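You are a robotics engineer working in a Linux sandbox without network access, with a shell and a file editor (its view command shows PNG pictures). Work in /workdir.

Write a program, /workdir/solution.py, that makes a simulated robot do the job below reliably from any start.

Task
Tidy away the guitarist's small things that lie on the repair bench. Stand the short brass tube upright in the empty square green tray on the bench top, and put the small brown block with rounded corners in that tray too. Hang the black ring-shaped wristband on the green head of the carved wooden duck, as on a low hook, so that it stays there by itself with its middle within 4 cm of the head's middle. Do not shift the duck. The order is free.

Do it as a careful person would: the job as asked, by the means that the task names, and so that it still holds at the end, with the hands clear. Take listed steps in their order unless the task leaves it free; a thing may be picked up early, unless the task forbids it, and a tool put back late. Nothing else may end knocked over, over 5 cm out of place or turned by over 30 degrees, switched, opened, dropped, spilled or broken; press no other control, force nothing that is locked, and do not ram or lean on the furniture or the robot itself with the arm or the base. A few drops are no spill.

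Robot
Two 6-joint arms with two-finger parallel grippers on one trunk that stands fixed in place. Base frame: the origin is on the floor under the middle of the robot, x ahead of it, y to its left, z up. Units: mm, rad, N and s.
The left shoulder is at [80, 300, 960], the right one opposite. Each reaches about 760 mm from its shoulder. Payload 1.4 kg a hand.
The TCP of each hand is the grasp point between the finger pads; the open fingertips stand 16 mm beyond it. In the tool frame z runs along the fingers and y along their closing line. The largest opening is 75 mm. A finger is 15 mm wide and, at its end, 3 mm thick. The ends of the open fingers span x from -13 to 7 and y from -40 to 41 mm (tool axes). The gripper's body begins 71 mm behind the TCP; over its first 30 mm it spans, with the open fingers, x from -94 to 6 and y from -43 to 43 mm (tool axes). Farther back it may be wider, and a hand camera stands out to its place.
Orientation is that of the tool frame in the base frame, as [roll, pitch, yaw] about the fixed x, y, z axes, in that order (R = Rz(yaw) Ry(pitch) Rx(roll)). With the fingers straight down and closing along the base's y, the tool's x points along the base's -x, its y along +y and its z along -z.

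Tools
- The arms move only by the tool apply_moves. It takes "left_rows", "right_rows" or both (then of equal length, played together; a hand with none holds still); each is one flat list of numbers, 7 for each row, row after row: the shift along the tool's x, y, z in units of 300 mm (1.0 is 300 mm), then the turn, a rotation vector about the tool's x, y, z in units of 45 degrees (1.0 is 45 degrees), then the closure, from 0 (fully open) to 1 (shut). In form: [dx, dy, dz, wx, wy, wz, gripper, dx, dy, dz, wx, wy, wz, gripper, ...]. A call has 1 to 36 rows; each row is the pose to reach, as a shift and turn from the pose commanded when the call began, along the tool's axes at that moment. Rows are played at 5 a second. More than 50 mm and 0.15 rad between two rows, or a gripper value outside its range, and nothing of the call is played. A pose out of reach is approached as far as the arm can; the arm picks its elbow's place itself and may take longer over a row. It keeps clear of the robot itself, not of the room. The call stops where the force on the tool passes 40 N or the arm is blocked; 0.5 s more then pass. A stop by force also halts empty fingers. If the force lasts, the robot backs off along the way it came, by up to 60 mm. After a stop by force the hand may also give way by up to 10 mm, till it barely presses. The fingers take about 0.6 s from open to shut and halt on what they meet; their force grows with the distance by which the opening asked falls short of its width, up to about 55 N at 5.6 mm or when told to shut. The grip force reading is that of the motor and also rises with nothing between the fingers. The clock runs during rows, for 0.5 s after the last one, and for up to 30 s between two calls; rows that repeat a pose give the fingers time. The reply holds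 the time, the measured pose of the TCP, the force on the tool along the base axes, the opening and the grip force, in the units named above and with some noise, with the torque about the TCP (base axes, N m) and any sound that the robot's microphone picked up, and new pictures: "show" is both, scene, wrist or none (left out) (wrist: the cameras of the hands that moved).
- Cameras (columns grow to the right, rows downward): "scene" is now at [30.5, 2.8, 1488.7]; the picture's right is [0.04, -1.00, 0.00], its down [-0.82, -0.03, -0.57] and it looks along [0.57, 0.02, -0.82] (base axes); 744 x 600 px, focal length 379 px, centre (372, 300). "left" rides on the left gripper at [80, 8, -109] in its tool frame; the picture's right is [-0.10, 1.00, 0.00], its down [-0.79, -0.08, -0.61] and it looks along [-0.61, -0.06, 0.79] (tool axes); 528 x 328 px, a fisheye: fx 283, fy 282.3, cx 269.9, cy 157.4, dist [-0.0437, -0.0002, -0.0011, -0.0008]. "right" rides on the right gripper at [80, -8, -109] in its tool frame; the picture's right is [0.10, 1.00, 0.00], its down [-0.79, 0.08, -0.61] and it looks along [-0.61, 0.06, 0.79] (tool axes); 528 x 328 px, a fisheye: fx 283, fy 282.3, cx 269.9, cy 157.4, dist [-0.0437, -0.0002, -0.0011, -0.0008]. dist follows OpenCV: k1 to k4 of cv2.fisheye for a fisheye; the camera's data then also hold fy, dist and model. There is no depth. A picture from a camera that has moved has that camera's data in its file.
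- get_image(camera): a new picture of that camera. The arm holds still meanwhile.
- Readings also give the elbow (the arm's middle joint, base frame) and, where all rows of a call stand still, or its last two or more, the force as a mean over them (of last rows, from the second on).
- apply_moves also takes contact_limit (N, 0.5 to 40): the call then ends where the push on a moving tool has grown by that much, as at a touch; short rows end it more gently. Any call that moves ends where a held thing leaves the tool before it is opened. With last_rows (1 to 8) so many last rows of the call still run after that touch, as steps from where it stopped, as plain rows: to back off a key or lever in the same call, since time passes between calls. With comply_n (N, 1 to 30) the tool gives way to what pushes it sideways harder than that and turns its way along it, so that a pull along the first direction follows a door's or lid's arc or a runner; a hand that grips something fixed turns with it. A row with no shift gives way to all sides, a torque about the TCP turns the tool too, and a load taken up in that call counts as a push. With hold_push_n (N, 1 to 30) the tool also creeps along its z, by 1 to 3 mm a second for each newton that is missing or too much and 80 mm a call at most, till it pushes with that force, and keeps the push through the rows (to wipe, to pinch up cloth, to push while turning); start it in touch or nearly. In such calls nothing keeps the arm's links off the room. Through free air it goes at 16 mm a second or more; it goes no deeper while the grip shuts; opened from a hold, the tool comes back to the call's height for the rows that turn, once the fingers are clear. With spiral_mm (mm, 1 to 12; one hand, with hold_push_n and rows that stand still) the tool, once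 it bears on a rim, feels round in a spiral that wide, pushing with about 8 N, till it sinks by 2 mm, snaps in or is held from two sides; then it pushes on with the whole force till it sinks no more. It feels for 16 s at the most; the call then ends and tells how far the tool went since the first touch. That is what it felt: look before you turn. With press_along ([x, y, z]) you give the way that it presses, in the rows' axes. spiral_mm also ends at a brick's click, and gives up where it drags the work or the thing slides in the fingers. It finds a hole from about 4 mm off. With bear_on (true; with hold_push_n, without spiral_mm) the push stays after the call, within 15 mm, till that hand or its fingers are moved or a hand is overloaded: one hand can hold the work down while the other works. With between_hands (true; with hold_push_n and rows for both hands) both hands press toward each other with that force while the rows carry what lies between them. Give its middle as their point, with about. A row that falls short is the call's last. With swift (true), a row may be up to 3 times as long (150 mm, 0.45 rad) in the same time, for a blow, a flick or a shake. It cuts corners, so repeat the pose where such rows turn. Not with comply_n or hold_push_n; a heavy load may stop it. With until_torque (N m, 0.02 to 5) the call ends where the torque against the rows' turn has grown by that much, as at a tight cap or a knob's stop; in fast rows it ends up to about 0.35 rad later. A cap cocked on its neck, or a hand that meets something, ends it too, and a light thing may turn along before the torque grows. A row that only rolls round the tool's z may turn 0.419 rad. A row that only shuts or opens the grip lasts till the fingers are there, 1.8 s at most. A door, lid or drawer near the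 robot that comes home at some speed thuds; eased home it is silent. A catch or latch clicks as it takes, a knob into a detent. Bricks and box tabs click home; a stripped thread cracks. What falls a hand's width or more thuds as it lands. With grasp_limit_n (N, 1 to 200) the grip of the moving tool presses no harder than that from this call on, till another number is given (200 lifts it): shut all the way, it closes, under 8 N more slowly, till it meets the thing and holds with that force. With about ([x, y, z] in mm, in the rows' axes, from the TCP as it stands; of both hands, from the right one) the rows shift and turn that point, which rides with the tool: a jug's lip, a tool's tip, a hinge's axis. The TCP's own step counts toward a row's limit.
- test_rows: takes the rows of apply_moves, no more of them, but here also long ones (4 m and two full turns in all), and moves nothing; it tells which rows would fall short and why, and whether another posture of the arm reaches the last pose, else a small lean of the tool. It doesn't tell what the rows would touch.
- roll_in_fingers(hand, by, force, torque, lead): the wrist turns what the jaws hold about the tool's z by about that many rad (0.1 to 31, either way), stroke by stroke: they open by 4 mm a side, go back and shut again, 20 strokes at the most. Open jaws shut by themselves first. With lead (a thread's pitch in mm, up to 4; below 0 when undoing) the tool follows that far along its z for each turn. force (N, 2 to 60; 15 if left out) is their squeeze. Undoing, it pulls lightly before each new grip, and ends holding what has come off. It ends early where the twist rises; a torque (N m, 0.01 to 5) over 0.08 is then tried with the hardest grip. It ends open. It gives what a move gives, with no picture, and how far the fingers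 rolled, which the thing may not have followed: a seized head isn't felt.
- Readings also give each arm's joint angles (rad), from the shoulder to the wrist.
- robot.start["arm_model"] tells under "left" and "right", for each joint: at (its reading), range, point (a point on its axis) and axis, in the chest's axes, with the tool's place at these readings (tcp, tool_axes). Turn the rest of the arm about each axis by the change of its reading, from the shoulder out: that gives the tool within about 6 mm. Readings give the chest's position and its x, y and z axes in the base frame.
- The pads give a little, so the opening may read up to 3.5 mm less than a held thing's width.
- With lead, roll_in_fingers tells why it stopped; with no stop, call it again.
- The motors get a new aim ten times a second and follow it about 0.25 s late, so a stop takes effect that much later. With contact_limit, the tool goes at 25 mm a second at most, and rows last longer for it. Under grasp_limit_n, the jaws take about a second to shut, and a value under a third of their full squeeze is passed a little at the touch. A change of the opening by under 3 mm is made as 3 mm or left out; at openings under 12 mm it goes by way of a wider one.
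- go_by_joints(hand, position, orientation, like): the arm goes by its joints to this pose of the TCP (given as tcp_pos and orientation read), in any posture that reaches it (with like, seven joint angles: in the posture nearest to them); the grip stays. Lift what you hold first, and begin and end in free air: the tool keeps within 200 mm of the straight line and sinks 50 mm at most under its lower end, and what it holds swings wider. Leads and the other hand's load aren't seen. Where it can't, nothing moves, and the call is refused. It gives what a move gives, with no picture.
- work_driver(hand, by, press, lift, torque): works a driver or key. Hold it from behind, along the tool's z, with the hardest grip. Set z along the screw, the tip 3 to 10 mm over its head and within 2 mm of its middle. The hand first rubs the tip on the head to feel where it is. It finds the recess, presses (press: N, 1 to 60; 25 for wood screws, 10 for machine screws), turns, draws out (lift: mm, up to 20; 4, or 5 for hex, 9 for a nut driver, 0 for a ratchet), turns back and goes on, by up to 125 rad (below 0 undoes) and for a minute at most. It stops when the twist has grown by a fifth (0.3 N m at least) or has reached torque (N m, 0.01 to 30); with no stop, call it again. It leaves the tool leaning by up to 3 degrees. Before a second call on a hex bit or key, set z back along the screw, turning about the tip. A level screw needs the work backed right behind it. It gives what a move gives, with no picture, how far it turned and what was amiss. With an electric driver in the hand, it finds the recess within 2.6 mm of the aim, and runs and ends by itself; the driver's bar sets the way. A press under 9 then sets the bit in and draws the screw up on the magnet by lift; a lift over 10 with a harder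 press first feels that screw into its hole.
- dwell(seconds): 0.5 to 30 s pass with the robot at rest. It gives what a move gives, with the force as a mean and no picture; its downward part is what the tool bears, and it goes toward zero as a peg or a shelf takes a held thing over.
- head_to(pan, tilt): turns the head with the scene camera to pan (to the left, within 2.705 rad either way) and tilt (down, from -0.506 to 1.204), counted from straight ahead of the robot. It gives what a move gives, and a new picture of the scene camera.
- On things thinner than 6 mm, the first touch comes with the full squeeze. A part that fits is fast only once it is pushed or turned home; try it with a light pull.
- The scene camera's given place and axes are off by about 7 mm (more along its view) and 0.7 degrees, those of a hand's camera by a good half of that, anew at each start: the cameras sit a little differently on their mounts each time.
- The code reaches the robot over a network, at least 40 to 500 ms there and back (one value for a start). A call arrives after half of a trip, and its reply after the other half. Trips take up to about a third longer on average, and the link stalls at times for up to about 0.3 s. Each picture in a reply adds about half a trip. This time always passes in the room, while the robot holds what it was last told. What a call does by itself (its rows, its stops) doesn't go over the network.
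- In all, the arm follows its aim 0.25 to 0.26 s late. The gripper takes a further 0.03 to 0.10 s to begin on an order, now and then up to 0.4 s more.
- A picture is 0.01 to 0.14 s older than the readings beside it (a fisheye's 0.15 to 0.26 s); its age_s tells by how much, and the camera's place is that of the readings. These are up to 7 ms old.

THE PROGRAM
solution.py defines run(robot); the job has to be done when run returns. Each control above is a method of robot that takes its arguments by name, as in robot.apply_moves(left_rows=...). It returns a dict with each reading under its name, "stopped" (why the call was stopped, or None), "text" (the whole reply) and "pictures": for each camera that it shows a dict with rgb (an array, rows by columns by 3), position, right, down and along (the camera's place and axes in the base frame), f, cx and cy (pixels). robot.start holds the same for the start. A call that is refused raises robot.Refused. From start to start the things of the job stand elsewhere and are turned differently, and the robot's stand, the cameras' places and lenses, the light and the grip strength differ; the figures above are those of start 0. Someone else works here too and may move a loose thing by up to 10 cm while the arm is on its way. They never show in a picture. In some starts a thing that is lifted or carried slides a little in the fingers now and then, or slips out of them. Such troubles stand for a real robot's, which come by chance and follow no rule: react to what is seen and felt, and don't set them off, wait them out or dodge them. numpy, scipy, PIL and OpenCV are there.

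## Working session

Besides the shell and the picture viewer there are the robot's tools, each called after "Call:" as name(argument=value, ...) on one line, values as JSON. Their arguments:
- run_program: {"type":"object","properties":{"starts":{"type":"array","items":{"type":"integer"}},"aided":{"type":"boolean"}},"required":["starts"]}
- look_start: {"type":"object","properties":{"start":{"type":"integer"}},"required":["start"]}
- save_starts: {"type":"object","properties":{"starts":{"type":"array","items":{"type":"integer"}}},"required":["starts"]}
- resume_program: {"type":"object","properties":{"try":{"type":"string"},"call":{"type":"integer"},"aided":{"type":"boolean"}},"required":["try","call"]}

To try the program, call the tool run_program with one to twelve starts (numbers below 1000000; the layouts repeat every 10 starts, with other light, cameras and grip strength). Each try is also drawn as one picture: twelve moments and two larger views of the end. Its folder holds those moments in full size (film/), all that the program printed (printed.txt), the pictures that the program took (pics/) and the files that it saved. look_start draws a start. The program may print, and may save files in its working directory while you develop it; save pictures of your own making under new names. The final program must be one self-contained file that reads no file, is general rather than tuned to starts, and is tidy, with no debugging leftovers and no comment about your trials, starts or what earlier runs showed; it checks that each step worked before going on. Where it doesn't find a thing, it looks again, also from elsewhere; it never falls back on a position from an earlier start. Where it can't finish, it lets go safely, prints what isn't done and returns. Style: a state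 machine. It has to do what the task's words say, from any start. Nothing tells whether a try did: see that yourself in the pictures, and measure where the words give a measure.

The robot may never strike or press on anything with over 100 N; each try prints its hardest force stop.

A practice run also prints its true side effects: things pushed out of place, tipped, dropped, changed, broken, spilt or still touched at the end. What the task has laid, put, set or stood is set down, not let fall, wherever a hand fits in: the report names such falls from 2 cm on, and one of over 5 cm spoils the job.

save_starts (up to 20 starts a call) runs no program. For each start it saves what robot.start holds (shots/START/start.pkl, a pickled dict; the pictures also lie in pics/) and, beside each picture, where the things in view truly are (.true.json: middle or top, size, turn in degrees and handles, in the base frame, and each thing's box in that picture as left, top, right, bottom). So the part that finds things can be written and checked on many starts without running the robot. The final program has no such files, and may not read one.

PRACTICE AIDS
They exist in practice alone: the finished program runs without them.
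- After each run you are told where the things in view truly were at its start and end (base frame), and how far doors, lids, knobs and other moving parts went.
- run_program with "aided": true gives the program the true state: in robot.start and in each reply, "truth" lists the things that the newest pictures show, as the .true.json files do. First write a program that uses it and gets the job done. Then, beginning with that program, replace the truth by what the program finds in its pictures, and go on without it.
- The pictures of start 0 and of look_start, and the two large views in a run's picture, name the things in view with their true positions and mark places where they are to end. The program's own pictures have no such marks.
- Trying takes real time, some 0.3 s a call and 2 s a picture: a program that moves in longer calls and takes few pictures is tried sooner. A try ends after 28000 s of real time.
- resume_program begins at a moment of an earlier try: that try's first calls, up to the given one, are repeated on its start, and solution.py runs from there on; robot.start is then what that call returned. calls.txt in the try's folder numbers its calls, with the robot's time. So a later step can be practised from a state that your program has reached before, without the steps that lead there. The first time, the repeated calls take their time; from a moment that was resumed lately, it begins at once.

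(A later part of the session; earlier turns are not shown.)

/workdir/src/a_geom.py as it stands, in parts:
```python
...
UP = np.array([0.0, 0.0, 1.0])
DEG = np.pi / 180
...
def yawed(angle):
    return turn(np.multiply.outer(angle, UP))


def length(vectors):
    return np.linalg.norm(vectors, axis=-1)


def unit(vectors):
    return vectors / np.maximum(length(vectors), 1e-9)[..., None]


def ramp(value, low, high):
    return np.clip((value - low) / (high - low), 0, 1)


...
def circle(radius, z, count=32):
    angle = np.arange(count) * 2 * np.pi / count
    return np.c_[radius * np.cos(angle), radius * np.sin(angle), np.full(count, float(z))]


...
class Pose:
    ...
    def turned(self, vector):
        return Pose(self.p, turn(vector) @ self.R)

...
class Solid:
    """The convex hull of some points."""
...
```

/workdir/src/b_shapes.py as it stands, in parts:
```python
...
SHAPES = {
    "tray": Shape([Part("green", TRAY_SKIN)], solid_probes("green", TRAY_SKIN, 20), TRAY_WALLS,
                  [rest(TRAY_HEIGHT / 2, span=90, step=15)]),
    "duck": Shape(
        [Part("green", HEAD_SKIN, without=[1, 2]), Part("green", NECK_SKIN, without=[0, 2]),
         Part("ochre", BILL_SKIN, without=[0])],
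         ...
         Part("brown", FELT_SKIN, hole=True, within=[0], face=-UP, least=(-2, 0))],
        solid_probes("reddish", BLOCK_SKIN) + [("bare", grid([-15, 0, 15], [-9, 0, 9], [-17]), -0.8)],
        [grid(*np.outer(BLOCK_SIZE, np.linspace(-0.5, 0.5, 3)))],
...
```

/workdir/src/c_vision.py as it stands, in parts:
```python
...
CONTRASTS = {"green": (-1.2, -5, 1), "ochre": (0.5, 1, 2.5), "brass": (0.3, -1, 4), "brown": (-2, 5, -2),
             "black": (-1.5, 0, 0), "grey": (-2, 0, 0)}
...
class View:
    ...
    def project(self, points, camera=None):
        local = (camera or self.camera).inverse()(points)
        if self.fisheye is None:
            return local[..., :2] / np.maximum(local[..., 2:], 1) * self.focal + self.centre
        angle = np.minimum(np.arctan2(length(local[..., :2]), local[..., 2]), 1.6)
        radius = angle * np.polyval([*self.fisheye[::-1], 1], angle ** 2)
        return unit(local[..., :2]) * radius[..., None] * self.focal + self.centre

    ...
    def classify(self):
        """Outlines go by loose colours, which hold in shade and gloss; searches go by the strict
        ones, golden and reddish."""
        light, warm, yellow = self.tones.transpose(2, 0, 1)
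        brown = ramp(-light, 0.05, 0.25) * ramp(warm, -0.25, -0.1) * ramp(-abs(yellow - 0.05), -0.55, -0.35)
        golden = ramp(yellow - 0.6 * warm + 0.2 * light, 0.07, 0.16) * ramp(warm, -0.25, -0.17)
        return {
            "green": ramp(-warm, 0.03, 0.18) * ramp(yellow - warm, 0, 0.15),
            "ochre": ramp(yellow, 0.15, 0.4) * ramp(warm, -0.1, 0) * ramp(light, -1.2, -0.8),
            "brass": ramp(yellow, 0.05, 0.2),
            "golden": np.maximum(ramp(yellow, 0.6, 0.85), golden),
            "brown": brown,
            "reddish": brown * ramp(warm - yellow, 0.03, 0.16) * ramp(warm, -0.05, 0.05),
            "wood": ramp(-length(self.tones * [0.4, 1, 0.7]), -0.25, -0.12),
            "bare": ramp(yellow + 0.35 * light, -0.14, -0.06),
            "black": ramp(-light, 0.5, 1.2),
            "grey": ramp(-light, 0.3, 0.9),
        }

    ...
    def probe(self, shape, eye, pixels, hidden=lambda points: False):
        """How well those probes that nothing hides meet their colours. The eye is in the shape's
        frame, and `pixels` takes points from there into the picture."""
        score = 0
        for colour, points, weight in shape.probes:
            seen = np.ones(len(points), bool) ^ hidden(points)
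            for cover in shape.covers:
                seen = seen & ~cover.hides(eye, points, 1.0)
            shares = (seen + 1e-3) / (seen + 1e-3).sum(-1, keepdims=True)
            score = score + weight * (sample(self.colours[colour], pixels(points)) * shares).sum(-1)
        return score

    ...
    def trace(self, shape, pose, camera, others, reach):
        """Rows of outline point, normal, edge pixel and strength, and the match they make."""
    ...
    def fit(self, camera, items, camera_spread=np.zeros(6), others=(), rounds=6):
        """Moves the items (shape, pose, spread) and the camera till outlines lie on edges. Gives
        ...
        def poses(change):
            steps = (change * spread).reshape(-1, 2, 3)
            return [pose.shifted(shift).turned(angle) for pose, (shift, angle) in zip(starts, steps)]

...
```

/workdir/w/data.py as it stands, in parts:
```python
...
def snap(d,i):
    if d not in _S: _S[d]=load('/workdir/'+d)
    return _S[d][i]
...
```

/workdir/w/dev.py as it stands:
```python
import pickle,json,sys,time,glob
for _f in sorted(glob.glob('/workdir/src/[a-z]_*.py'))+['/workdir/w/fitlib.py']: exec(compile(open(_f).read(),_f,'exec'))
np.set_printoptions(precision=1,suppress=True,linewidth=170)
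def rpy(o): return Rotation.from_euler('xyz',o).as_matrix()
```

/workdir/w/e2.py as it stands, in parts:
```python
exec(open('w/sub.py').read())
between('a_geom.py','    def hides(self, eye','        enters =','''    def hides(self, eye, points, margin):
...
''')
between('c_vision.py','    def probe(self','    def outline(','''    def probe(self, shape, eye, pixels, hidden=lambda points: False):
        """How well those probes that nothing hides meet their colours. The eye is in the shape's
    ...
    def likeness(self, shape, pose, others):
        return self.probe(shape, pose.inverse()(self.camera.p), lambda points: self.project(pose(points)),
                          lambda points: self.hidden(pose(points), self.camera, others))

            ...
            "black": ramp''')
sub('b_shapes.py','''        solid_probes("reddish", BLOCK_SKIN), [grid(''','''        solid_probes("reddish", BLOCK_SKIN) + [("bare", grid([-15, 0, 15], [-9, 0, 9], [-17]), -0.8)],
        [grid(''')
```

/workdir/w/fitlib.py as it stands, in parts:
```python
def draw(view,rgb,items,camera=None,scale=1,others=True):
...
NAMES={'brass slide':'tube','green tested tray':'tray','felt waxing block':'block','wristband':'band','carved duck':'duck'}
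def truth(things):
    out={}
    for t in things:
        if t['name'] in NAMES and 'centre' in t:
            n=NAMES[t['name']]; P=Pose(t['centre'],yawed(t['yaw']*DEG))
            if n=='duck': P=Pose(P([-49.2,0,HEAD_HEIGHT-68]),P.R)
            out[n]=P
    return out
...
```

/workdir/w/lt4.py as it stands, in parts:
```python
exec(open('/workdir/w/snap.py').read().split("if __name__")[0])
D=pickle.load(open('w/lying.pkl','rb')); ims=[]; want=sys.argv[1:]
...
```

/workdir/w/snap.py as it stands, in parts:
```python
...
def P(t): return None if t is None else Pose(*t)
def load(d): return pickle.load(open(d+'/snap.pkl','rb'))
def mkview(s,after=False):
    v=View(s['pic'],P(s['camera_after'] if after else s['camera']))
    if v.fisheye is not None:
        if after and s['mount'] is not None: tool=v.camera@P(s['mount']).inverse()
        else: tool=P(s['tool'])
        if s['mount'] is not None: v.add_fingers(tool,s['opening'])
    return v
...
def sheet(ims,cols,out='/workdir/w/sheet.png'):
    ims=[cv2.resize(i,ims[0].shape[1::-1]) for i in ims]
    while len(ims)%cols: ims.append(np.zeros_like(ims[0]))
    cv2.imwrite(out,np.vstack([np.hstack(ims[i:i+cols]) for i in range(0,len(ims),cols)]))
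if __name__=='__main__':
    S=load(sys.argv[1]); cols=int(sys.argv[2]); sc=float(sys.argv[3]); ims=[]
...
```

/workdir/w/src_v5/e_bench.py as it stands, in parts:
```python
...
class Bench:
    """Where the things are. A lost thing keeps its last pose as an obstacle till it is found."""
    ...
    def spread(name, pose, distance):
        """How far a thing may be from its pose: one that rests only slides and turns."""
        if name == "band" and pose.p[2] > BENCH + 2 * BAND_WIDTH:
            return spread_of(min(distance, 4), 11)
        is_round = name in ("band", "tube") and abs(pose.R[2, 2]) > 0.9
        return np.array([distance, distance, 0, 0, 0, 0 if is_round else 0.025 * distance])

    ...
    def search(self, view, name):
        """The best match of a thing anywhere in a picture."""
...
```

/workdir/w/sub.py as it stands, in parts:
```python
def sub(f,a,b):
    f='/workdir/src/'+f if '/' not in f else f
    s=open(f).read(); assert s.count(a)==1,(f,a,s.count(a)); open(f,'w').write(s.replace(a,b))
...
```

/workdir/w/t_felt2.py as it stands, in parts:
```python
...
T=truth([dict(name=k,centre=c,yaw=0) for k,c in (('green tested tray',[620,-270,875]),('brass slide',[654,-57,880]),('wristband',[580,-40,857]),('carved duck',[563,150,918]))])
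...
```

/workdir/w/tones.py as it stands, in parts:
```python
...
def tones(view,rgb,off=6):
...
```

Call:
run_program(starts=[30,31,35], aided=true)

```text
start 30: the program ran to its end; ended at 534 s after 259 calls; force stops 0; side effects: none; picture: runs/025_start30/film.png
truly, at the start (base frame, mm): brass slide middle [654.0, -57.0, 880.0], turned -162.0 degrees; green tested tray top [620.0, -270.0, 853.0], turned 0.0 degrees; felt waxing block middle [452.0, -204.0, 865.0], turned 136.0 degrees; wristband middle [580.0, -40.0, 857.0], turned 0.0 degrees; carved duck middle [563.0, 150.0, 918.0], turned 0.0 degrees; green tested tray middle [620.0, -270.0, 875.0], turned 0.0 degrees; red instrument lead plug middle [710.0, 298.0, 857.0], turned 0.0 degrees; guitar lead far plug middle [555.0, 578.0, 857.0], turned -1.0 degrees; rechargeable battery middle [734.0, -236.0, 859.0], turned 99.0 degrees; fuzz pedal foot button middle [748.0, -350.0, 897.0], slid to -0.0 (shut 0.0, open 3.0); red instrument lead far plug middle [750.0, 288.0, 857.0], turned 0.0 degrees; rechargeable battery middle [734.0, -188.0, 859.0], turned 94.0 degrees; nine volt battery middle [734.0, -140.0, 859.0], turned 89.0 degrees; red instrument lead middle [730.0, 124.0, 854.0]; blue instrument lead plug middle [785.0, 298.0, 857.0], turned 0.0 degrees; fuzz pedal middle [790.0, -350.0, 870.0], turned -90.0 degrees
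truly, at the end (base frame, mm): brass slide middle [588.0, -292.0, 884.0], turned 177.0 degrees; green tested tray top [620.0, -270.0, 853.0], turned 0.0 degrees; felt waxing block middle [638.0, -272.0, 869.0], turned 1.0 degrees; wristband middle [512.0, 154.0, 954.0], turned 23.0 degrees; carved duck middle [564.0, 150.0, 918.0], turned 0.0 degrees; guitar lead far plug middle [555.0, 578.0, 857.0], turned -1.0 degrees; green tested tray middle [620.0, -270.0, 875.0], turned 0.0 degrees
truly, parts that move: fuzz pedal foot button slides from 0 (shut) to 3 (open) mm: -0 at the start, -0 to -0 on the way, -0 at the end; fuzz pedal fuzz knob turns from 0 (shut) to 270 (open) degrees: 135 at the start, 135 to 135 on the way, 135 at the end; fuzz pedal level knob turns from 0 (shut) to 270 (open) degrees: 135 at the start, 135 to 135 on the way, 135 at the end; battery tester test button slides from 0 (shut) to 3 (open) mm: -0 at the start, -0 to -0 on the way, -0 at the end
carry: the block slipped out of the fingers
carry: the block slipped out of the fingers
approach: the block is not where it was
carry: the right hand does not get to its place
carry: the right hand does not get to its place
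carry: the block slipped out of the fingers
carry: the right hand does not get to its place
Done.

start 31: the program ran to its end; ended at 284 s after 154 calls; force stops 0; side effects: none; picture: runs/025_start31/film.png
truly, at the start (base frame, mm): brass slide middle [516.0, -38.0, 880.0], turned -106.0 degrees; green tested tray top [620.0, -220.0, 853.0], turned 0.0 degrees; felt waxing block middle [625.0, -93.0, 865.0], turned -22.0 degrees; wristband middle [580.0, 10.0, 857.0], turned 0.0 degrees; carved duck middle [563.0, 200.0, 918.0], turned 0.0 degrees; green tested tray middle [620.0, -220.0, 875.0], turned 0.0 degrees; red instrument lead plug middle [710.0, 348.0, 857.0], turned 0.0 degrees; fuzz pedal foot button middle [748.0, -300.0, 897.0], slid to -0.0 (shut 0.0, open 3.0); rechargeable battery middle [734.0, -186.0, 859.0], turned 99.0 degrees; red instrument lead far plug middle [750.0, 338.0, 857.0], turned 0.0 degrees; red instrument lead middle [730.0, 174.0, 854.0]; guitar lead far plug middle [555.0, 628.0, 857.0], turned -1.0 degrees; rechargeable battery middle [734.0, -138.0, 859.0], turned 94.0 degrees; fuzz pedal middle [790.0, -300.0, 870.0], turned -90.0 degrees; blue instrument lead plug middle [785.0, 348.0, 857.0], turned 0.0 degrees; nine volt battery middle [734.0, -90.0, 859.0], turned 89.0 degrees
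truly, at the end (base frame, mm): brass slide middle [648.0, -244.0, 884.0], turned -167.0 degrees; green tested tray top [620.0, -220.0, 853.0], turned 0.0 degrees; felt waxing block middle [585.0, -200.0, 871.0], turned 124.0 degrees; wristband middle [513.0, 201.0, 952.0], turned 4.0 degrees; carved duck middle [564.0, 200.0, 918.0], turned 0.0 degrees; guitar lead far plug middle [555.0, 628.0, 857.0], turned -1.0 degrees; green tested tray middle [620.0, -220.0, 875.0], turned 0.0 degrees
truly, parts that move: fuzz pedal foot button slides from 0 (shut) to 3 (open) mm: -0 at the start, -0 to -0 on the way, -0 at the end; battery tester test button slides from 0 (shut) to 3 (open) mm: -0 at the start, -0 to -0 on the way, -0 at the end; fuzz pedal fuzz knob turns from 0 (shut) to 270 (open) degrees: 135 at the start, 135 to 135 on the way, 135 at the end; fuzz pedal level knob turns from 0 (shut) to 270 (open) degrees: 135 at the start, 135 to 135 on the way, 135 at the end
carry: the block slipped out of the fingers
carry: the block slipped out of the fingers
carry: the right hand was stopped: stopped in row 6 (right hand): the held thing left the tool; the commanded pose is now the measured one
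Done.

start 35: the program ran to its end; ended at 771 s after 299 calls; force stops 0; side effects: wax pad on the floor; wax pad was dropped, not set down; picture: runs/025_start35/film.png
truly, at the start (base frame, mm): brass slide middle [459.0, -4.0, 880.0], turned 153.0 degrees; green tested tray top [570.0, -220.0, 853.0], turned 0.0 degrees; felt waxing block middle [426.0, -170.0, 865.0], turned -98.0 degrees; wristband middle [530.0, 10.0, 857.0], turned 0.0 degrees; carved duck middle [513.0, 200.0, 918.0], turned 0.0 degrees; green tested tray middle [570.0, -220.0, 875.0], turned 0.0 degrees; red instrument lead plug middle [660.0, 348.0, 857.0], turned 0.0 degrees; fuzz pedal foot button middle [698.0, -300.0, 897.0], slid to -0.0 (shut 0.0, open 3.0); red instrument lead far plug middle [700.0, 338.0, 857.0], turned 0.0 degrees; rechargeable battery middle [684.0, -186.0, 859.0], turned 99.0 degrees; red instrument lead middle [680.0, 174.0, 854.0]; rechargeable battery middle [684.0, -138.0, 859.0], turned 94.0 degrees; blue instrument lead plug middle [735.0, 348.0, 857.0], turned 0.0 degrees; fuzz pedal middle [740.0, -300.0, 870.0], turned -90.0 degrees; guitar lead far plug middle [505.0, 628.0, 857.0], turned -1.0 degrees; nine volt battery middle [684.0, -90.0, 859.0], turned 89.0 degrees
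truly, at the end (base frame, mm): brass slide middle [601.0, -243.0, 884.0], turned 118.0 degrees; green tested tray top [570.0, -220.0, 853.0], turned 0.0 degrees; wristband middle [462.0, 199.0, 954.0], turned -16.0 degrees; carved duck middle [513.0, 200.0, 918.0], turned 0.0 degrees; green tested tray middle [570.0, -220.0, 875.0], turned 0.0 degrees; red instrument lead plug middle [660.0, 348.0, 857.0], turned 0.0 degrees; fuzz pedal foot button middle [698.0, -300.0, 897.0], slid to -0.0 (shut 0.0, open 3.0); red instrument lead far plug middle [700.0, 338.0, 857.0], turned 0.0 degrees
truly, parts that move: fuzz pedal foot button slides from 0 (shut) to 3 (open) mm: -0 at the start, -0 to -0 on the way, -0 at the end; fuzz pedal fuzz knob turns from 0 (shut) to 270 (open) degrees: 135 at the start, 135 to 135 on the way, 135 at the end; fuzz pedal level knob turns from 0 (shut) to 270 (open) degrees: 135 at the start, 135 to 135 on the way, 135 at the end; battery tester test button slides from 0 (shut) to 3 (open) mm: -0 at the start, -0 to -0 on the way, -0 at the end
carry: the block slipped out of the fingers
carry: the block slipped out of the fingers
carry: the block slipped out of the fingers
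approach: the block is not where it was
carry: the block slipped out of the fingers
carry: the block slipped out of the fingers
approach: the block is not where it was
Not done: the block is not in the tray
```

```bash
cd /workdir; for s in 30 31 35; do echo == $s; grep -E "FORCED|TROUBLE|search block|truth|HELPED|plan block|gone|NO TUM|SOUND" runs/025_start$s/log.txt | sed 's/  */ /g' | cut -c1-120 | head -64; done
```

```text
== 30
 10 search block 0.89/1.0 [ 461.3 -218.7 865. ] up[0. 0. 1.]
 10 truth block [452.0, -204.0, 865.0] 0 136.0 MISSED
 14 search block 0.88/1.0 [ 457.4 -215.3 865. ] up[0. 0. 1.]
 14 truth block [452.0, -204.0, 865.0] 0 136.0 MISSED
 14 HELPED 0.48
 14 plan block right block risk 0.17 open 65 at [ 454.2 -211.8 870.6] lean 40 head -45 3.8s 
 25 plan block right block risk 0.17 open 65 at [ 454.5 -212.1 871. ] lean 36 head -44 4.0s 
 61 FORCED DROP block [ 503. -317.3 892.6]
 80 search block 0.67/1.0 [ 491.2 -300.1 865. ] up[0. 0. 1.]
 80 truth block [486.0, -288.0, 865.0] 0 70.0 MISSED
 80 HELPED 0.36
 80 plan block right block risk 0.13 open 75 at [ 487.3 -297. 870.6] lean 40 head -18 3.8s 
 120 FORCED DROP block [ 507.1 -165.6 891.6]
 138 search block 0.89/1.0 [ 508.5 -151.3 865. ] up[0. 0. 1.]
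 138 truth block [508.0, -143.0, 865.0] 0 3.0 ok
 138 plan block right block risk 0.09 open 65 at [ 505.4 -151.1 871. ] lean 36 head 3 3.3s 
 153 gone block 0.00/1.0
 153 TROUBLE Trouble('the block is not where it was')
 162 search block 0.88/1.0 [495.1 -75.5 865. ] up[0. 0. 1.]
 162 truth block [495.0, -68.0, 865.0] 0 7.0 ok
 162 plan block right block risk 0.17 open 65 at [492.2 -75.5 871. ] lean 36 head 7 3.4s 
 196 FORCED DROP block [ 488.5 -277.7 898.8]
 210 search block 0.82/1.0 [ 488. -266.6 865. ] up[ 0. 0. -1.]
 210 truth block [481.0, -255.0, 865.0] 0 -59.0 MISSED
 210 HELPED 0.40
 210 plan block right block risk 0.14 open 75 at [ 480.3 -265.1 870.6] lean 40 head 30 3.6s 
 246 FORCED DROP block [ 502.2 -197. 897.7]
 260 search block 0.88/1.0 [ 503.7 -161.5 865. ] up[0. 0. 1.]
 260 truth block [504.0, -154.0, 865.0] 0 -120.0 ok
 260 plan block right block risk 0.14 open 65 at [ 502.1 -163.7 871. ] lean 36 head 61 3.6s 
 298 FORCED DROP block [ 491.1 -198. 897.5]
 318 search block 0.80/1.0 [ 505.9 -214.4 865. ] up[ 0. 0. -1.]
 318 truth block [499.0, -203.0, 865.0] 0 -56.0 MISSED
 318 HELPED 0.39
 318 plan block right block risk 0.14 open 75 at [ 497.9 -213.5 870.6] lean 40 head 35 3.0s 
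 352 FORCED DROP block [ 498.8 -207.9 896.4]
 368 search block 0.80/1.0 [ 520.2 -229.7 865. ] up[ 0. 0. -1.]
 368 truth block [514.0, -219.0, 865.0] 0 17.0 MISSED
 368 HELPED 0.52
 368 plan block right block risk 0.09 open 65 at [ 512.2 -228. 871. ] lean 36 head 19 1.4s 
 410 plan block right tray risk 0.36 open 45 at [ 635. -278.2 870.1] lean 36 head 2 0.9s err [2.6 0.4 0.4]
== 31
 10 search block 0.86/1.0 [644. -97.9 865. ] up[0. 0. 1.]
 10 truth block [625.0, -93.0, 865.0] 0 -22.0 MISSED
 10 HELPED 0.38
 68 plan block right block risk 0.23 open 65 at [634.4 -94.7 869.7] lean 48 head -22 0.4s 
 98 FORCED DROP block [ 508.7 -237.5 899.8]
 115 search block 0.00/0.0 
 115 truth block [520.0, -269.0, 867.0] 90 102.0 MISSED
 115 HELPED 0.60
 115 plan block right block risk 0.13 open 75 at [ 526.2 -273.1 871.8] lean 32 head 12 1.9s 
 151 FORCED DROP block [ 496.3 -171.4 897.3]
 168 search block 0.47/1.0 [ 555. -201.4 865. ] up[ 0. 0. -1.]
 168 truth block [513.0, -187.0, 867.0] 90 70.0 MISSED
 174 search block 0.52/1.0 [ 519.9 -191.3 867.5] up[0. 1. 0.]
 174 truth block [513.0, -187.0, 867.0] 90 70.0 ok
 174 plan block right block risk 0.16 open 75 at [ 518.3 -190.2 872. ] lean 32 head -20 2.1s 
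 201 NO TUMBLE
 206 SOUND c107 heard: thud
 206 TROUBLE Trouble('the right hand was stopped: stopped in row 6 (right hand): the held thing left the tool; the comma
 216 search block 0.68/0.4 [ 582.9 -204.7 878. ] up[-1. 0. 0.]
 216 truth block [585.0, -200.0, 871.0] 90 124.0 ok
== 35
 10 search block 0.83/1.0 [ 427.8 -166.4 865. ] up[0. 0. 1.]
 10 truth block [426.0, -170.0, 865.0] 0 -98.0 ok
 10 plan block right block risk 0.19 open 65 at [ 425.8 -167.6 871.2] lean 32 head 81 4.3s 
 22 plan block right block risk 0.19 open 65 at [ 425.8 -167.6 871.2] lean 32 head 81 4.6s 
 52 FORCED DROP block [ 451.6 -213.8 899. ]
 72 search block 0.74/1.0 [ 470.4 -242.1 865. ] up[0. 0. 1.]
 72 truth block [472.0, -246.0, 865.0] 0 -19.0 ok
 72 plan block right block risk 0.16 open 65 at [ 467.4 -240.8 870.2] lean 44 head -18 1.4s 
 106 FORCED DROP block [453.1 -98.8 897.3]
 123 search block 0.89/1.0 [444. -77.6 865. ] up[0. 0. 1.]
 123 truth block [446.0, -85.0, 865.0] 0 -86.0 ok
 123 plan block right block risk 0.20 open 65 at [443.9 -80.1 871.2] lean 32 head 95 5.9s 
 159 FORCED DROP block [ 437.1 -133.2 897.6]
 179 search block 0.83/1.0 [ 448.5 -128.4 865. ] up[0. 0. 1.]
 179 truth block [452.0, -135.0, 865.0] 0 -19.0 ok
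 179 plan block right block risk 0.14 open 65 at [ 445.7 -127.2 871.2] lean 32 head -20 4.2s 
 213 plan block right block risk 0.14 open 65 at [ 445.5 -126.9 871.2] lean 32 head -20 3.8s 
 225 gone block 0.03/1.0
 225 TROUBLE Trouble('the block is not where it was')
 233 search block 0.89/1.0 [ 399.1 -218.1 865. ] up[0. 0. 1.]
 233 truth block [404.0, -223.0, 865.0] 0 -26.0 ok
 233 plan block right block risk 0.13 open 65 at [ 396.5 -216.7 871.2] lean 32 head -25 4.5s 
 264 FORCED DROP block [441.5 -50.4 891.8]
 282 search block 0.88/1.0 [449.5 -48.2 865. ] up[0. 0. 1.]
 282 truth block [454.0, -56.0, 865.0] 0 -79.0 ok
 282 plan block right block risk 0.26 open 65 at [449.8 -50.8 871.2] lean 32 head 102 1.4s 
 309 SOUND c142 heard: thud, thud
 320 search block 0.20/0.3 [647. 233.7 875. ] up[-1. 0. 0.]
 320 truth block [142.0, -84.0, 17.0] 90 -114.0 MISSED
 326 search block 0.14/0.5 [646.3 232.7 875. ] up[-1. 0. 0.]
 326 truth block [142.0, -84.0, 17.0] 90 -114.0 MISSED
 332 search block 0.00/0.0 
 332 truth block [142.0, -84.0, 17.0] 90 -114.0 MISSED
 342 search block 0.14/0.9 [ 672.4 -320.2 865. ] up[ 0. 0. -1.]
 342 truth block [142.0, -84.0, 17.0] 90 -114.0 MISSED
 355 search block 0.45/1.0 [496.7 31.5 875. ] up[-1. 0. 0.]
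 363 plan block right block risk 0.38 open 60 at [496.2 31.2 875. ] lean 36 head 32 0.8s 
 371 gone block 0.19/0.8
 371 TROUBLE Trouble('the block is not where it was')
 379 search block 0.28/0.3 [646.4 224. 875. ] up[-1. 0. 0.]
 385 search block 0.29/0.3 [646.5 226.9 875. ] up[-1. 0. 0.]
 391 search block 0.00/0.0 
 402 search block 0.10/0.8 [ 673. -316.2 865. ] up[ 0. 0. -1.]
 415 search block 0.19/0.3 [642.7 236.1 875. ] up[-1. 0. 0.]
 428 search block 0.09/0.8 [ 671.8 -299.3 865. ] up[ 0. 0. -1.]
 438 search block 0.00/0.0 
 451 search block 0.00/0.0 
 466 search block 0.00/0.0 
 528 search block 0.29/0.3 [646.3 225.1 875. ] up[-1. 0. 0.]
 534 search block 0.32/0.3 [646.1 225.6 875. ] up[-1. 0. 0.]
 540 search block 0.00/0.0 
 552 search block 0.11/0.9 [ 672.4 -321.4 865. ] up[ 0. 0. -1.]
 565 search block 0.00/0.0 
 579 search block 0.15/1.0 [ 664.8 -315.5 865. ] up[ 0. 0. -1.]
 589 search block 0.00/0.0 
 603 search block 0.00/0.0 
 618 search block 0.00/0.0 
 674 search block 0.28/0.5 [641.4 234.8 875. ] up[-1. 0. 0.]
 680 search block 0.10/0.4 [650.2 224.9 875. ] up[-1. 0. 0.]
 686 search block 0.00/0.0 
 696 search block 0.22/0.7 [ 674.6 -313.1 865. ] up[ 0. 0. -1.]
 710 search block 0.16/0.3 [642.3 234.2 875. ] up[-1. 0. 0.]
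 723 search block 0.18/1.0 [ 669.3 -324.5 865. ] up[ 0. 0. -1.]
 734 search block 0.36/0.5 [591.9 145.9 875. ] up[-1. 0. 0.]
```

```bash
cd /workdir; awk '$1>=282 && $1<=315' runs/025_start35/log.txt | grep -v watch | sed 's/  */ /g' | cut -c1-200; awk '$1>=135 && $1<=144' runs/025_start35/moves.txt; echo; awk '$1>=186 && $1<=208' runs/025_start31/log.txt | grep -v watch | sed 's/  */ /g' | cut -c1-200; awk '$1>=100 && $1<=109' runs/025_start31/moves.txt; echo;  awk '$1>=18 && $1<=26' runs/023_start48/moves.txt; grep -n "slipped\|left the tool" runs/0*/printed.txt | grep -v "^runs/02[135]" | cut -c1-150
```

```text
 282 search band 0.50/0.8 [524.6 19.2 857. ] up[0. 0. 1.]
 282 search block 0.88/1.0 [449.5 -48.2 865. ] up[0. 0. 1.]
 282 truth block [454.0, -56.0, 865.0] 0 -79.0 ok
 282 scene#62 c129 tray:0.91/1.0 duck:0.75/1.0 band:0.50/0.8 tube:0.78/1.0 block:0.89/1.0 1.0s
 282 CHOOSE c129
 282 plan block right block risk 0.26 open 65 at [449.8 -50.8 871.2] lean 32 head 102 1.4s 
 282 APPROACH c129
 292 look#63 c132 d[-2.2 2.6 2.7] 0.2 duck:0.65/1.0 band:0.72/0.2 tube:0.78/0.8 block@[449.2 -48.2 865. ] e[-4.8 7.8 0. ] 0.1s
 295 look#65 c134 d[-1.2 2.8 0.6] 0.8 duck:0.59/0.2 band:0.90/1.0 tube:0.84/0.8 block:0.69/1.0 block@[449.6 -47.7 865. ] e[-4.4 8.3 0. ] 0.1s
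 298 look#67 c136 d[-0.3 -0.2 -0.7] 0.4 band:0.88/0.9 tube:0.28/0.7 block:0.66/1.0 block@[449.9 -47.4 865. ] e[-4.1 8.6 0. ] 0.1s
 301 look#69 c138 d[-0.6 0.8 -0.3] 0.2 band:0.84/0.7 tube:0.29/0.4 block:0.61/1.0 block@[450.3 -47.9 865. ] e[-3.7 8.1 0. ] 0.1s
 301 GRASP c138
 304 LIFT c139
 306 grip [0.3 0. 2.9] SAME q0.44/0.8 w34.5 at [448.5 -47.9 892.8] tilt0 ([453.0, -56.0, 892.0], 1)
 306 look#71 c141 d[ 0. -0.6 -0.2] 0.4 band:0.90/1.0 tube:0.08/0.2 0.1s
 309 STOP c142 stopped in row 5 (right hand): the held thing left the tool; the commanded pose is now the measured one
 309 SOUND c142 heard: thud, thud
 309 RECOVER c142
 312 SURVEY c144
135 297 r 7 cmd [ -6.6  21.6 -48.3] at [452.8, -56.0, 894.4] F [1.5, -0.4, 1.2] w 65.5
136 298 r 1 cmd [0. 0. 0.] at [452.8, -56.0, 894.4] F [0.4, -0.7, 1.6] w 65.5
137 300 r 4 cmd [  0.7  -1.7 -25.1] at [452.7, -56.7, 869.0] F [-1.2, 1.0, 1.2] w 65.5
138 301 r 1 cmd [0. 0. 0.] at [452.7, -56.8, 869.0] F [-0.8, -0.2, 1.3] w 65.5
139 304 r 5 cmd [0. 0. 0.] at [452.8, -55.9, 867.4] F [-4.5, -1.2, 0.5] w 34.5
140 305 r 3 cmd [ 3.4  1.7 43. ] at [452.3, -56.8, 894.1] F [0.2, 1.1, -2.5] w 34.5
141 306 r 1 cmd [0. 0. 0.] at [452.0, -55.7, 895.1] F [7.0, 1.9, -1.9] w 34.5
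142 309 r 5 cmd [-16.5  -9.5  77.6] at [451.8, -54.9, 978.8] F [-2.0, -1.3, -1.3] w 0.0
144 312 r 5 cmd [0. 0. 0.] at [451.6, -54.9, 978.8] F [-2.0, -0.5, -1.4] w 13.9

 188 look#43 c96 d[-3.5 1.1 1.4] 0.7 tray:0.89/0.6 tube:0.89/1.0 block@[ 520.1 -190.8 867.5] e[ 7.1 -3.8 0.5] 0.1s
 191 look#45 c98 d[ 2.2 -0.8 -2.7] 0.6 tray:0.88/0.6 band:0.90/1.0 tube:0.76/0.8 block:0.67/1.0 block@[ 519.1 -189.5 867.5] e[ 6.1 -2.5 0.5] 0.1s
 194 look#47 c100 d[-0.8 0.1 0.8] 0.1 tray:0.75/0.3 band:0.85/0.6 tube:0.63/0.6 block:0.68/1.0 block@[ 519.1 -189.8 867.5] e[ 6.1 -2.8 0.5] 0.1s
 196 look#49 c102 d[-0. -0.5 0.2] 0.1 band:0.80/0.4 block:0.56/1.0 block@[ 518.6 -189. 867.5] e[ 5.6 -2. 0.5] 0.1s
 196 GRASP c102
 199 LIFT c103
 201 grip [-0.5 0. 0.8] SAME q0.47/1.0 w49.4 at [ 517.1 -191. 895.1] tilt90 ([511.0, -188.0, 895.0], 90)
 201 look#51 c105 d[ 0.4 0. -0.7] 0.1 tray:0.79/0.3 band:0.84/0.6 tube:0.66/0.5 0.1s
 201 NO TUMBLE
 201 CARRY c105
 206 STOP c107 stopped in row 6 (right hand): the held thing left the tool; the commanded pose is now the measured one
 206 SOUND c107 heard: thud
 206 TROUBLE Trouble('the right hand was stopped: stopped in row 6 (right hand): the held thing left the tool; the commanded pose is now the measured one')
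 206 RECOVER c107
100 194 r 1 cmd [0. 0. 0.] at [513.9, -190.2, 890.4] F [0.1, 0.7, 1.4] w 74.9
101 196 r 4 cmd [  0.1  -0.7 -26.8] at [514.8, -191.2, 864.0] F [0.2, 0.0, 2.2] w 74.9
102 196 r 1 cmd [0. 0. 0.] at [514.8, -191.2, 863.9] F [-0.9, 0.5, 1.7] w 74.9
103 199 r 5 cmd [0. 0. 0.] at [514.4, -191.7, 861.9] F [-2.1, 0.3, 0.8] w 49.4
104 201 r 3 cmd [ 4.2  1.3 42.6] at [513.8, -192.1, 889.3] F [0.3, 0.7, -3.1] w 49.4
105 201 r 1 cmd [0. 0. 0.] at [513.8, -192.1, 889.3] F [-0.4, 1.1, -2.6] w 49.4
106 204 r 4 cmd [-11.2  -1.1  58.3] at [513.4, -191.5, 953.9] F [4.4, 0.6, -0.3] w 49.4
107 206 r 6 cmd [101.8  -6.4   3.1] at [613.0, -221.4, 979.5] F [4.9, 0.2, 2.5] w 25.5
109 210 r 5 cmd [0. 0. 0.] at [613.4, -221.4, 977.9] F [-2.8, -0.8, -1.4] w 14.1

18 44 r 2 cmd [-2.8  2.6  3. ] at [481.0, 97.7, 911.0] F [1.9, 2.6, -0.6] w 65.0
19 44 r 1 cmd [0. 0. 0.] at [481.0, 97.8, 911.0] F [3.6, 2.3, -0.6] w 65.0
20 46 r 4 cmd [ -4.9  -0.6 -42.4] at [477.0, 98.8, 887.6] F [0.6, 0.5, 2.3] w 65.0
21 47 r 1 cmd [0. 0. 0.] at [476.9, 98.8, 887.4] F [-0.1, 0.0, 1.3] w 65.0
22 51 r 5 cmd [0. 0. 0.] at [476.6, 98.9, 885.5] F [-1.2, -1.6, 1.2] w 34.6
23 52 r 3 cmd [ 1.   1.4 47.9] at [475.1, 96.3, 910.5] F [0.5, -0.3, -1.9] w 34.6
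24 53 r 1 cmd [0. 0. 0.] at [475.1, 96.3, 910.6] F [0.2, -0.1, -1.4] w 34.6
25 56 r 5 cmd [-16.7 -16.9  80.3] at [471.9, 94.4, 997.2] F [-1.2, -0.9, -0.9] w 4.8
runs/019_start46/printed.txt:6:recover: the tube slipped out of the fingers
runs/024_start50/printed.txt:1:carry: the block slipped out of the fingers
```

```bash
cd /workdir; cat > w/lb.py <<'E'
# crops of the thing in all survey views after a drop: lb.py name RUN...
exec(open('/workdir/w/snap.py').read().split("if __name__")[0])
name=sys.argv[1]; ims=[]
for d in sys.argv[2:]:
    seen=set()
    for i,s in enumerate(load('runs/'+d)):
        t=[t for t in s['truth'] if NAMES.get(t['name'])==name and 'centre' in t]
        if s['kind']!='explore' or not t or s['held']==name or t[0]['centre'][2]<800 or i==0: continue
        key=tuple(t[0]['centre']),s['pic'].get('dist') is None
        if key in seen: continue
        seen.add(key); v=mkview(s,True); T=truth(s['truth']); off=P(s['after']['tray']).p-T['tray'].p if 'tray' in T else 0
        c=v.project(np.array(t[0]['centre'])+off); w=int(120*v.focal[0]/length(v.camera.p-t[0]['centre']))
        im=cv2.resize(cv2.getRectSubPix(np.ascontiguousarray(s['pic']['rgb'][...,::-1]),(w,w),tuple(map(float,c))),(150,150),interpolation=cv2.INTER_CUBIC)
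        if v.fisheye is not None: im=im[::-1,::-1].copy()
        cv2.putText(im,f"{d[-2:]}#{i} t{t[0]['tilt']}",(4,14),0,0.45,(255,255,255),1); ims.append(im)
sheet(ims,8)
E
python3 w/lb.py block 025_start30 025_start31 025_start35
```

```text
(no output)
```

View /workdir/w/sheet.png

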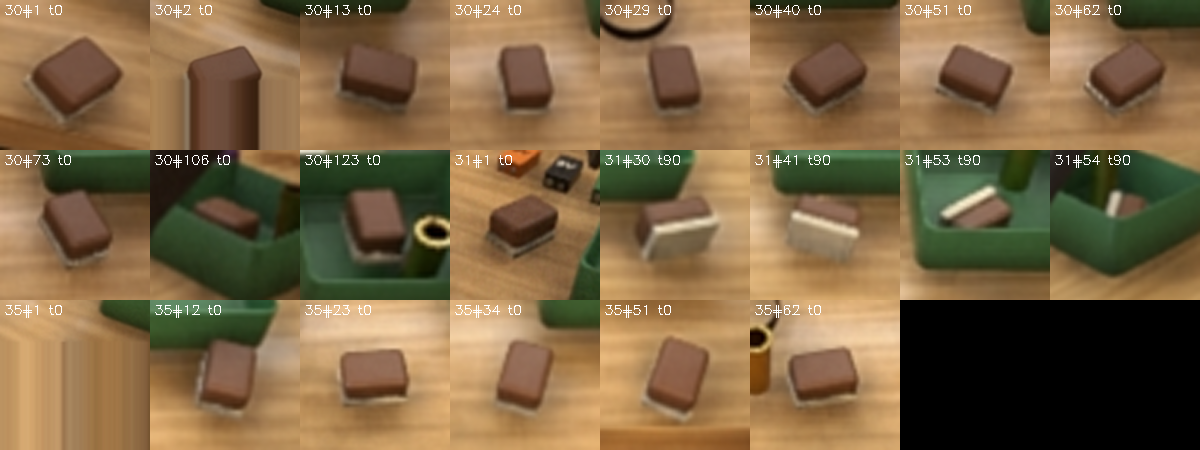

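```bash
cd /workdir; cat > w/e3.py <<'E'
exec(open('w/sub.py').read())
sub('c_vision.py','shares = (seen + 1e-3) / (seen + 1e-3).sum(-1, keepdims=True)','shares = seen / np.maximum(seen.sum(-1, keepdims=True), 1)')
sub('c_vision.py','''            "bare": ramp(yellow + 0.35 * light, -0.14, -0.06),\n''','''            "vivid": np.maximum(reddish, ramp(yellow + 0.35 * light, -0.14, -0.06)),\n''')
sub('c_vision.py','''            "reddish": brown * ramp(warm - yellow, 0.03, 0.16) * ramp(warm, -0.05, 0.05),\n''','''            "reddish": reddish,\n''')
sub('c_vision.py','''        golden = ramp''','''        reddish = brown * ramp(warm - yellow, 0.03, 0.16) * ramp(warm, -0.05, 0.05)\n        golden = ramp''')
sub('b_shapes.py','("bare", ','("vivid", ')
E
python3 w/e3.py
cat > w/ev7.py <<'E'
# search for a thing in the explore views of runs, against the truth: ev7.py name RUN... [-a]
exec(open('/workdir/w/snap.py').read().split("if __name__")[0])
from multiprocessing import Pool
name=sys.argv[1]; jobs=[]
def solid(n,o):
    s=Solid.__new__(Solid); s.normals,s.offsets=n,o; return s
for d in [a for a in sys.argv[2:] if a[0]!='-']:
    seen={}
    for i,s in enumerate(load('runs/'+d)):
        t=[t for t in s['truth'] if NAMES.get(t['name'])==name and 'centre' in t]
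        if s['kind']=='check' or not t or s['held'] or t[0]['centre'][2]<800 or (t[0]['tilt']<20 and ('-a' not in sys.argv or s['kind']!='explore')): continue
        if s['tool'][0][2]<925 and s['pic'].get('dist'): continue
        key=tuple(np.round(np.array(t[0]['centre'])/8)),s['pic'].get('dist') is None,s['kind']
        seen[key]=seen.get(key,0)+1
        if seen[key]<=3: jobs.append((d,i,s,t[0]))
def one(k):
    d,i,s,t=jobs[k]; v=mkview(s,True); v.screens+=[(solid(n,o),P(p)) for n,o,p in s['screens']]; T=truth(s['truth'])
    b=Bench(); b.poses={n:P(p) for n,p in s['after'].items() if n!=name and n not in s['lost']}; b.lost={n for n in SHAPES if n not in b.poses}
    tr=P(s['after']['tray']); b.front=int(tr.p[0]-200); off=np.median([b.poses[n].p-T[n].p for n in b.poses if n in T and length(b.poses[n].p-T[n].p)<35] or [np.zeros(3)],axis=0)*[1,1,0]
    c=np.array(t['centre'])+off; u=v.project(c)
    if not(12<u[0]<v.tones.shape[1]-12 and 12<u[1]<v.tones.shape[0]-12) or unit(v.camera.p-c)[2]<.46: return None
    t0=time.time(); m=b.search(v,name); t1=time.time()-t0; e=99 if m.pose is None else length(m.pose.p-c); tilt=0 if m.pose is None else np.arccos(m.pose.R[2,2].clip(-1,1))/DEG
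    ok=e<9 and abs(tilt-t['tilt'])<25 and m.quality>.45
    sc=150*length(v.camera.p-c)/120/v.focal[0]; im=draw(v,s['pic']['rgb'],[(SHAPES[name],m.pose)] if m.pose else [],scale=sc)
    im=cv2.getRectSubPix(im,(150,150),tuple(map(float,(u*sc).round())))
    if v.fisheye is not None: im=im[::-1,::-1].copy()
    cv2.putText(im,f"{d[-2:]}#{i} {m.quality:.2f}",(4,14),0,0.45,(255,255,255) if ok else (0,0,255),1)
    return ok,f"{d[-2:]}#{i} {'s' if v.fisheye is None else 'w'} {c.round()} t{t['tilt']}: q{m.quality:.2f}/{m.visible:.1f} e{e:.0f} t{tilt:.0f} {t1:.0f}s",im,m.quality
sys.modules['x']=sys.modules['__main__']
with Pool(2) as pool: R=[r for r in pool.map(one,range(len(jobs)),1) if r]
for r in R:
    if not r[0]: print('BAD',r[1])
print(sum(r[0] for r in R),'of',len(R),'q',np.percentile([r[3] for r in R if r[0]],[0,10,50])*100)
sheet([r[2] for r in R if '-b' not in sys.argv or not r[0]][:64] or [R[0][2]],8)
E
python3 w/t_felt2.py | sed 's/np.float64//g; s/array//g; s/{.*}//' | cut -c1-200; python3 w/ev7.py block 025_start30 025_start31 025_start35 023_start43 023_start45 023_start47 023_start48 -a
```

```text
031_scene  0.64/1.00 (([ 518.9, -197.8,  867.5]), ([ 1. , -0.2,  0. ]), ([0.2, 1. , 0. ]), (0.82)) 5.2s
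032_scene  0.61/1.00 (([ 519. , -198.2,  867.5]), ([ 1. , -0.1,  0. ]), ([0.1, 1. , 0. ]), (0.76)) 5.2s
033_scene  0.49/1.00 (([ 519. , -198.3,  867.5]), ([ 1. , -0.1,  0. ]), ([0.1, 1. , 0. ]), (0.78)) 5.1s
037_right  0.54/1.00 (([ 518.5, -196.1,  867.5]), ([ 1. , -0.2,  0. ]), ([0.2, 1. , 0. ]), (0.78)) 4.7s
042_left  0.40/1.00 (([725.3, 290.7, 875. ]), ([-0.1, -1. ,  0. ]), ([-0., -0., -1.]), (0.54)) 6.0s
048_right  0.87/1.00 (([ 518. , -197.1,  867.5]), ([ 1. , -0.2,  0. ]), ([0.2, 1. , 0. ]), (0.83)) 2.5s
053_left  0.42/1.00 (([711.9, 300.1, 865. ]), ([0., 0., 1.]), ([ 1. , -0.1,  0. ]), (0.54)) 5.3s
074_scene  0.54/1.00 (([ 518.7, -198. ,  867.5]), ([ 1. , -0.2,  0. ]), ([0.2, 1. , 0. ]), (0.79)) 4.4sTraceback (most recent call last):
  File "/workdir/w/ev7.py", line 12, in <module>
    if s['tool'][0][2]<925 and s['pic'].get('dist'): continue
                               ~~~~~~~~~~~~^^^^^^^^
ValueError: The truth value of an array with more than one element is ambiguous. Use a.any() or a.all()
```

View /workdir/w/sheet.png

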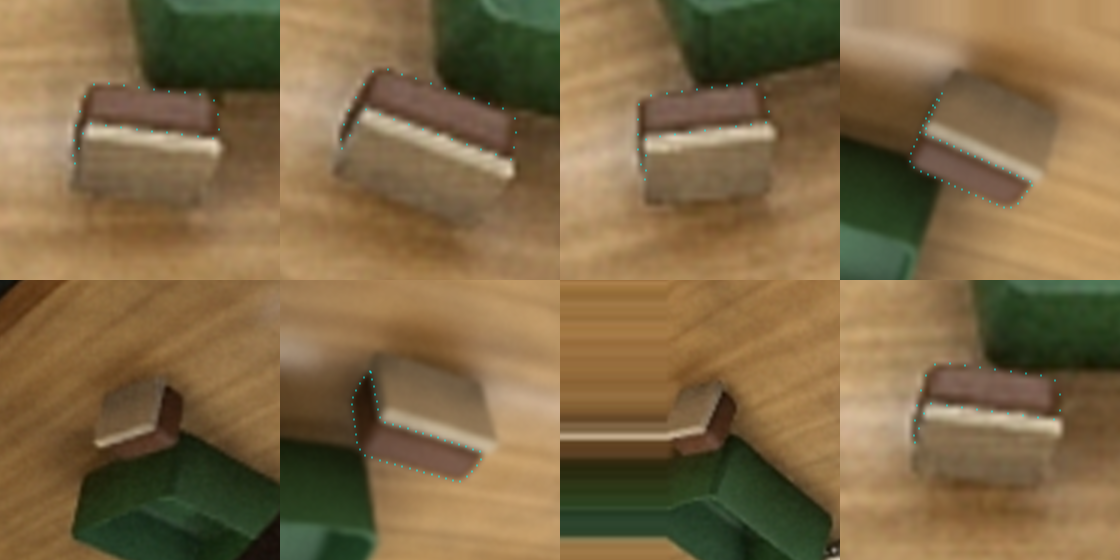

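```bash
cd /workdir; sed -i "s/if s\['tool'\]\[0\]\[2\]<925 and s\['pic'\].get('dist'): continue/if s['tool'][0][2]<925 and s['pic'].get('dist') is not None: continue/" w/ev7.py; python3 w/ev7.py block 025_start30 025_start31 025_start35 023_start43 023_start45 023_start47 023_start48 -a
```

```text
BAD 30#0 s [ 452. -204.  865.] t0: q0.89/1.0 e15 t0 1s
BAD 31#0 s [625. -93. 865.] t0: q0.86/1.0 e14 t0 1s
BAD 31#30 s [ 530. -272.  867.] t90: q0.35/0.9 e30 t180 5s
BAD 31#41 s [ 522. -191.  867.] t90: q0.46/1.0 e34 t180 5s
BAD 31#53 s [ 593. -204.  871.] t90: q0.67/0.6 e19 t90 4s
BAD 31#73 s [ 592. -202.  871.] t90: q0.70/0.6 e19 t90 4s
BAD 43#0 s [ 447. -112.  865.] t0: q0.88/1.0 e12 t0 1s
BAD 43#17 s [ 448. -243.  875.] t90: q0.69/1.0 e11 t0 5s
BAD 43#36 w [ 666. -179.  879.] t90: q0.39/0.9 e3 t90 3s
BAD 43#50 s [ 665. -178.  879.] t90: q0.44/1.0 e3 t90 5s
BAD 45#12 s [ 486. -150.  867.] t90: q0.77/1.0 e2 t0 1s
BAD 48#31 w [508. 189. 867.] t90: q0.33/0.4 e226 t90 5s
39 of 51 q [45.1 46.5 75.6]
```

View /workdir/w/sheet.png

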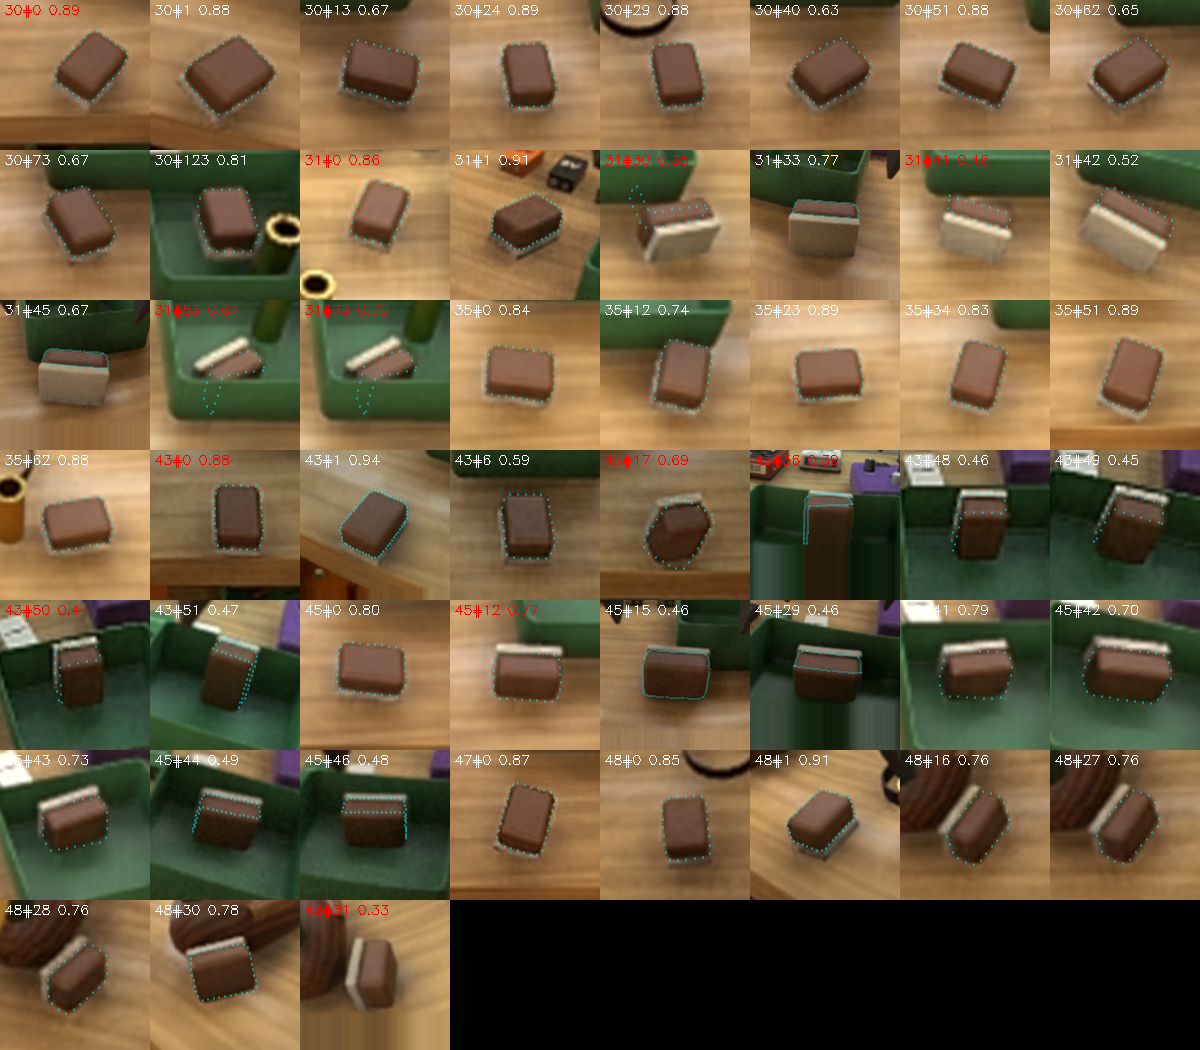

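```bash
cd /workdir; cat > w/t_felt3.py <<'E'
exec(open('/workdir/w/snap.py').read().split("if __name__")[0])
S=load('runs/025_start31'); rows=[]
for i,c,yaw in ((30,[527,-273,867.5],102),(41,[519,-190,867.5],70),(42,[519,-190,867.5],70),(33,[526,-273,867.5],102),(45,[519,-190,867.5],70)):
    s=S[i]; v=mkview(s,True); others=[(SHAPES[n],P(p)) for n,p in s['after'].items() if n!='block']; sh=SHAPES['block']
    P0=Pose(c,yawed((yaw+180)*DEG)@sh.rests[[k for k,r in enumerate(sh.rests) if r[0]==17.5][0]][1])
    if P0.R[0,2]<0: P0=P0.turned(np.pi*UP)
    _,(m,)=v.fit(v.camera,[(sh,P0,Bench.spread('block',P0,6))],others=others); R,_=v.trace(sh,m.pose,v.camera,others,2)
    print(i,m.pose.p,m.pose.R[:,2],round(m.quality,2),v.likeness(sh,m.pose,others).round(2))
    u=v.project(m.pose.p); sc=200*length(v.camera.p-m.pose.p)/80/v.focal[0]; ims=[]
    for k,img in enumerate([s['pic']['rgb'][...,::-1]]*2+[v.colours[c] for c in ('brown','reddish','vivid')]+[(v.tones@CONTRASTS['brown'])/6+.4]):
        if img.ndim==2: img=np.repeat((img.clip(0,1)*255).astype(np.uint8)[...,None],3,2)
        im=cv2.resize(np.ascontiguousarray(img),None,fx=sc,fy=sc,interpolation=cv2.INTER_CUBIC)
        if k==1:
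            for r in R:
                cv2.circle(im,tuple(((v.project(m.pose(r[:3]))+.5)*sc).astype(int)),1,(255,255,0),-1); cv2.circle(im,tuple(((r[5:7]+.5)*sc).astype(int)),1,(0,int(255*r[7]),int(255*(1-r[7]))),-1)
        ims.append(cv2.getRectSubPix(im,(200,200),tuple(map(float,((u+.5)*sc).round()))))
    rows+=ims
sheet(rows,6)
E
python3 w/t_felt3.py
```

```text
30 [ 527.9 -272.5  867.5] [1.  0.2 0. ] 0.75 0.72
41 [ 520.3 -192.2  867.5] [ 0.9 -0.3  0. ] 0.42 0.82
42 [ 520.2 -190.6  867.5] [ 0.9 -0.3  0. ] 0.48 0.88
33 [ 526.5 -273.   867.5] [1.  0.2 0. ] 0.76 0.67
45 [ 519.1 -189.5  867.5] [ 0.9 -0.4  0. ] 0.67 0.62
```

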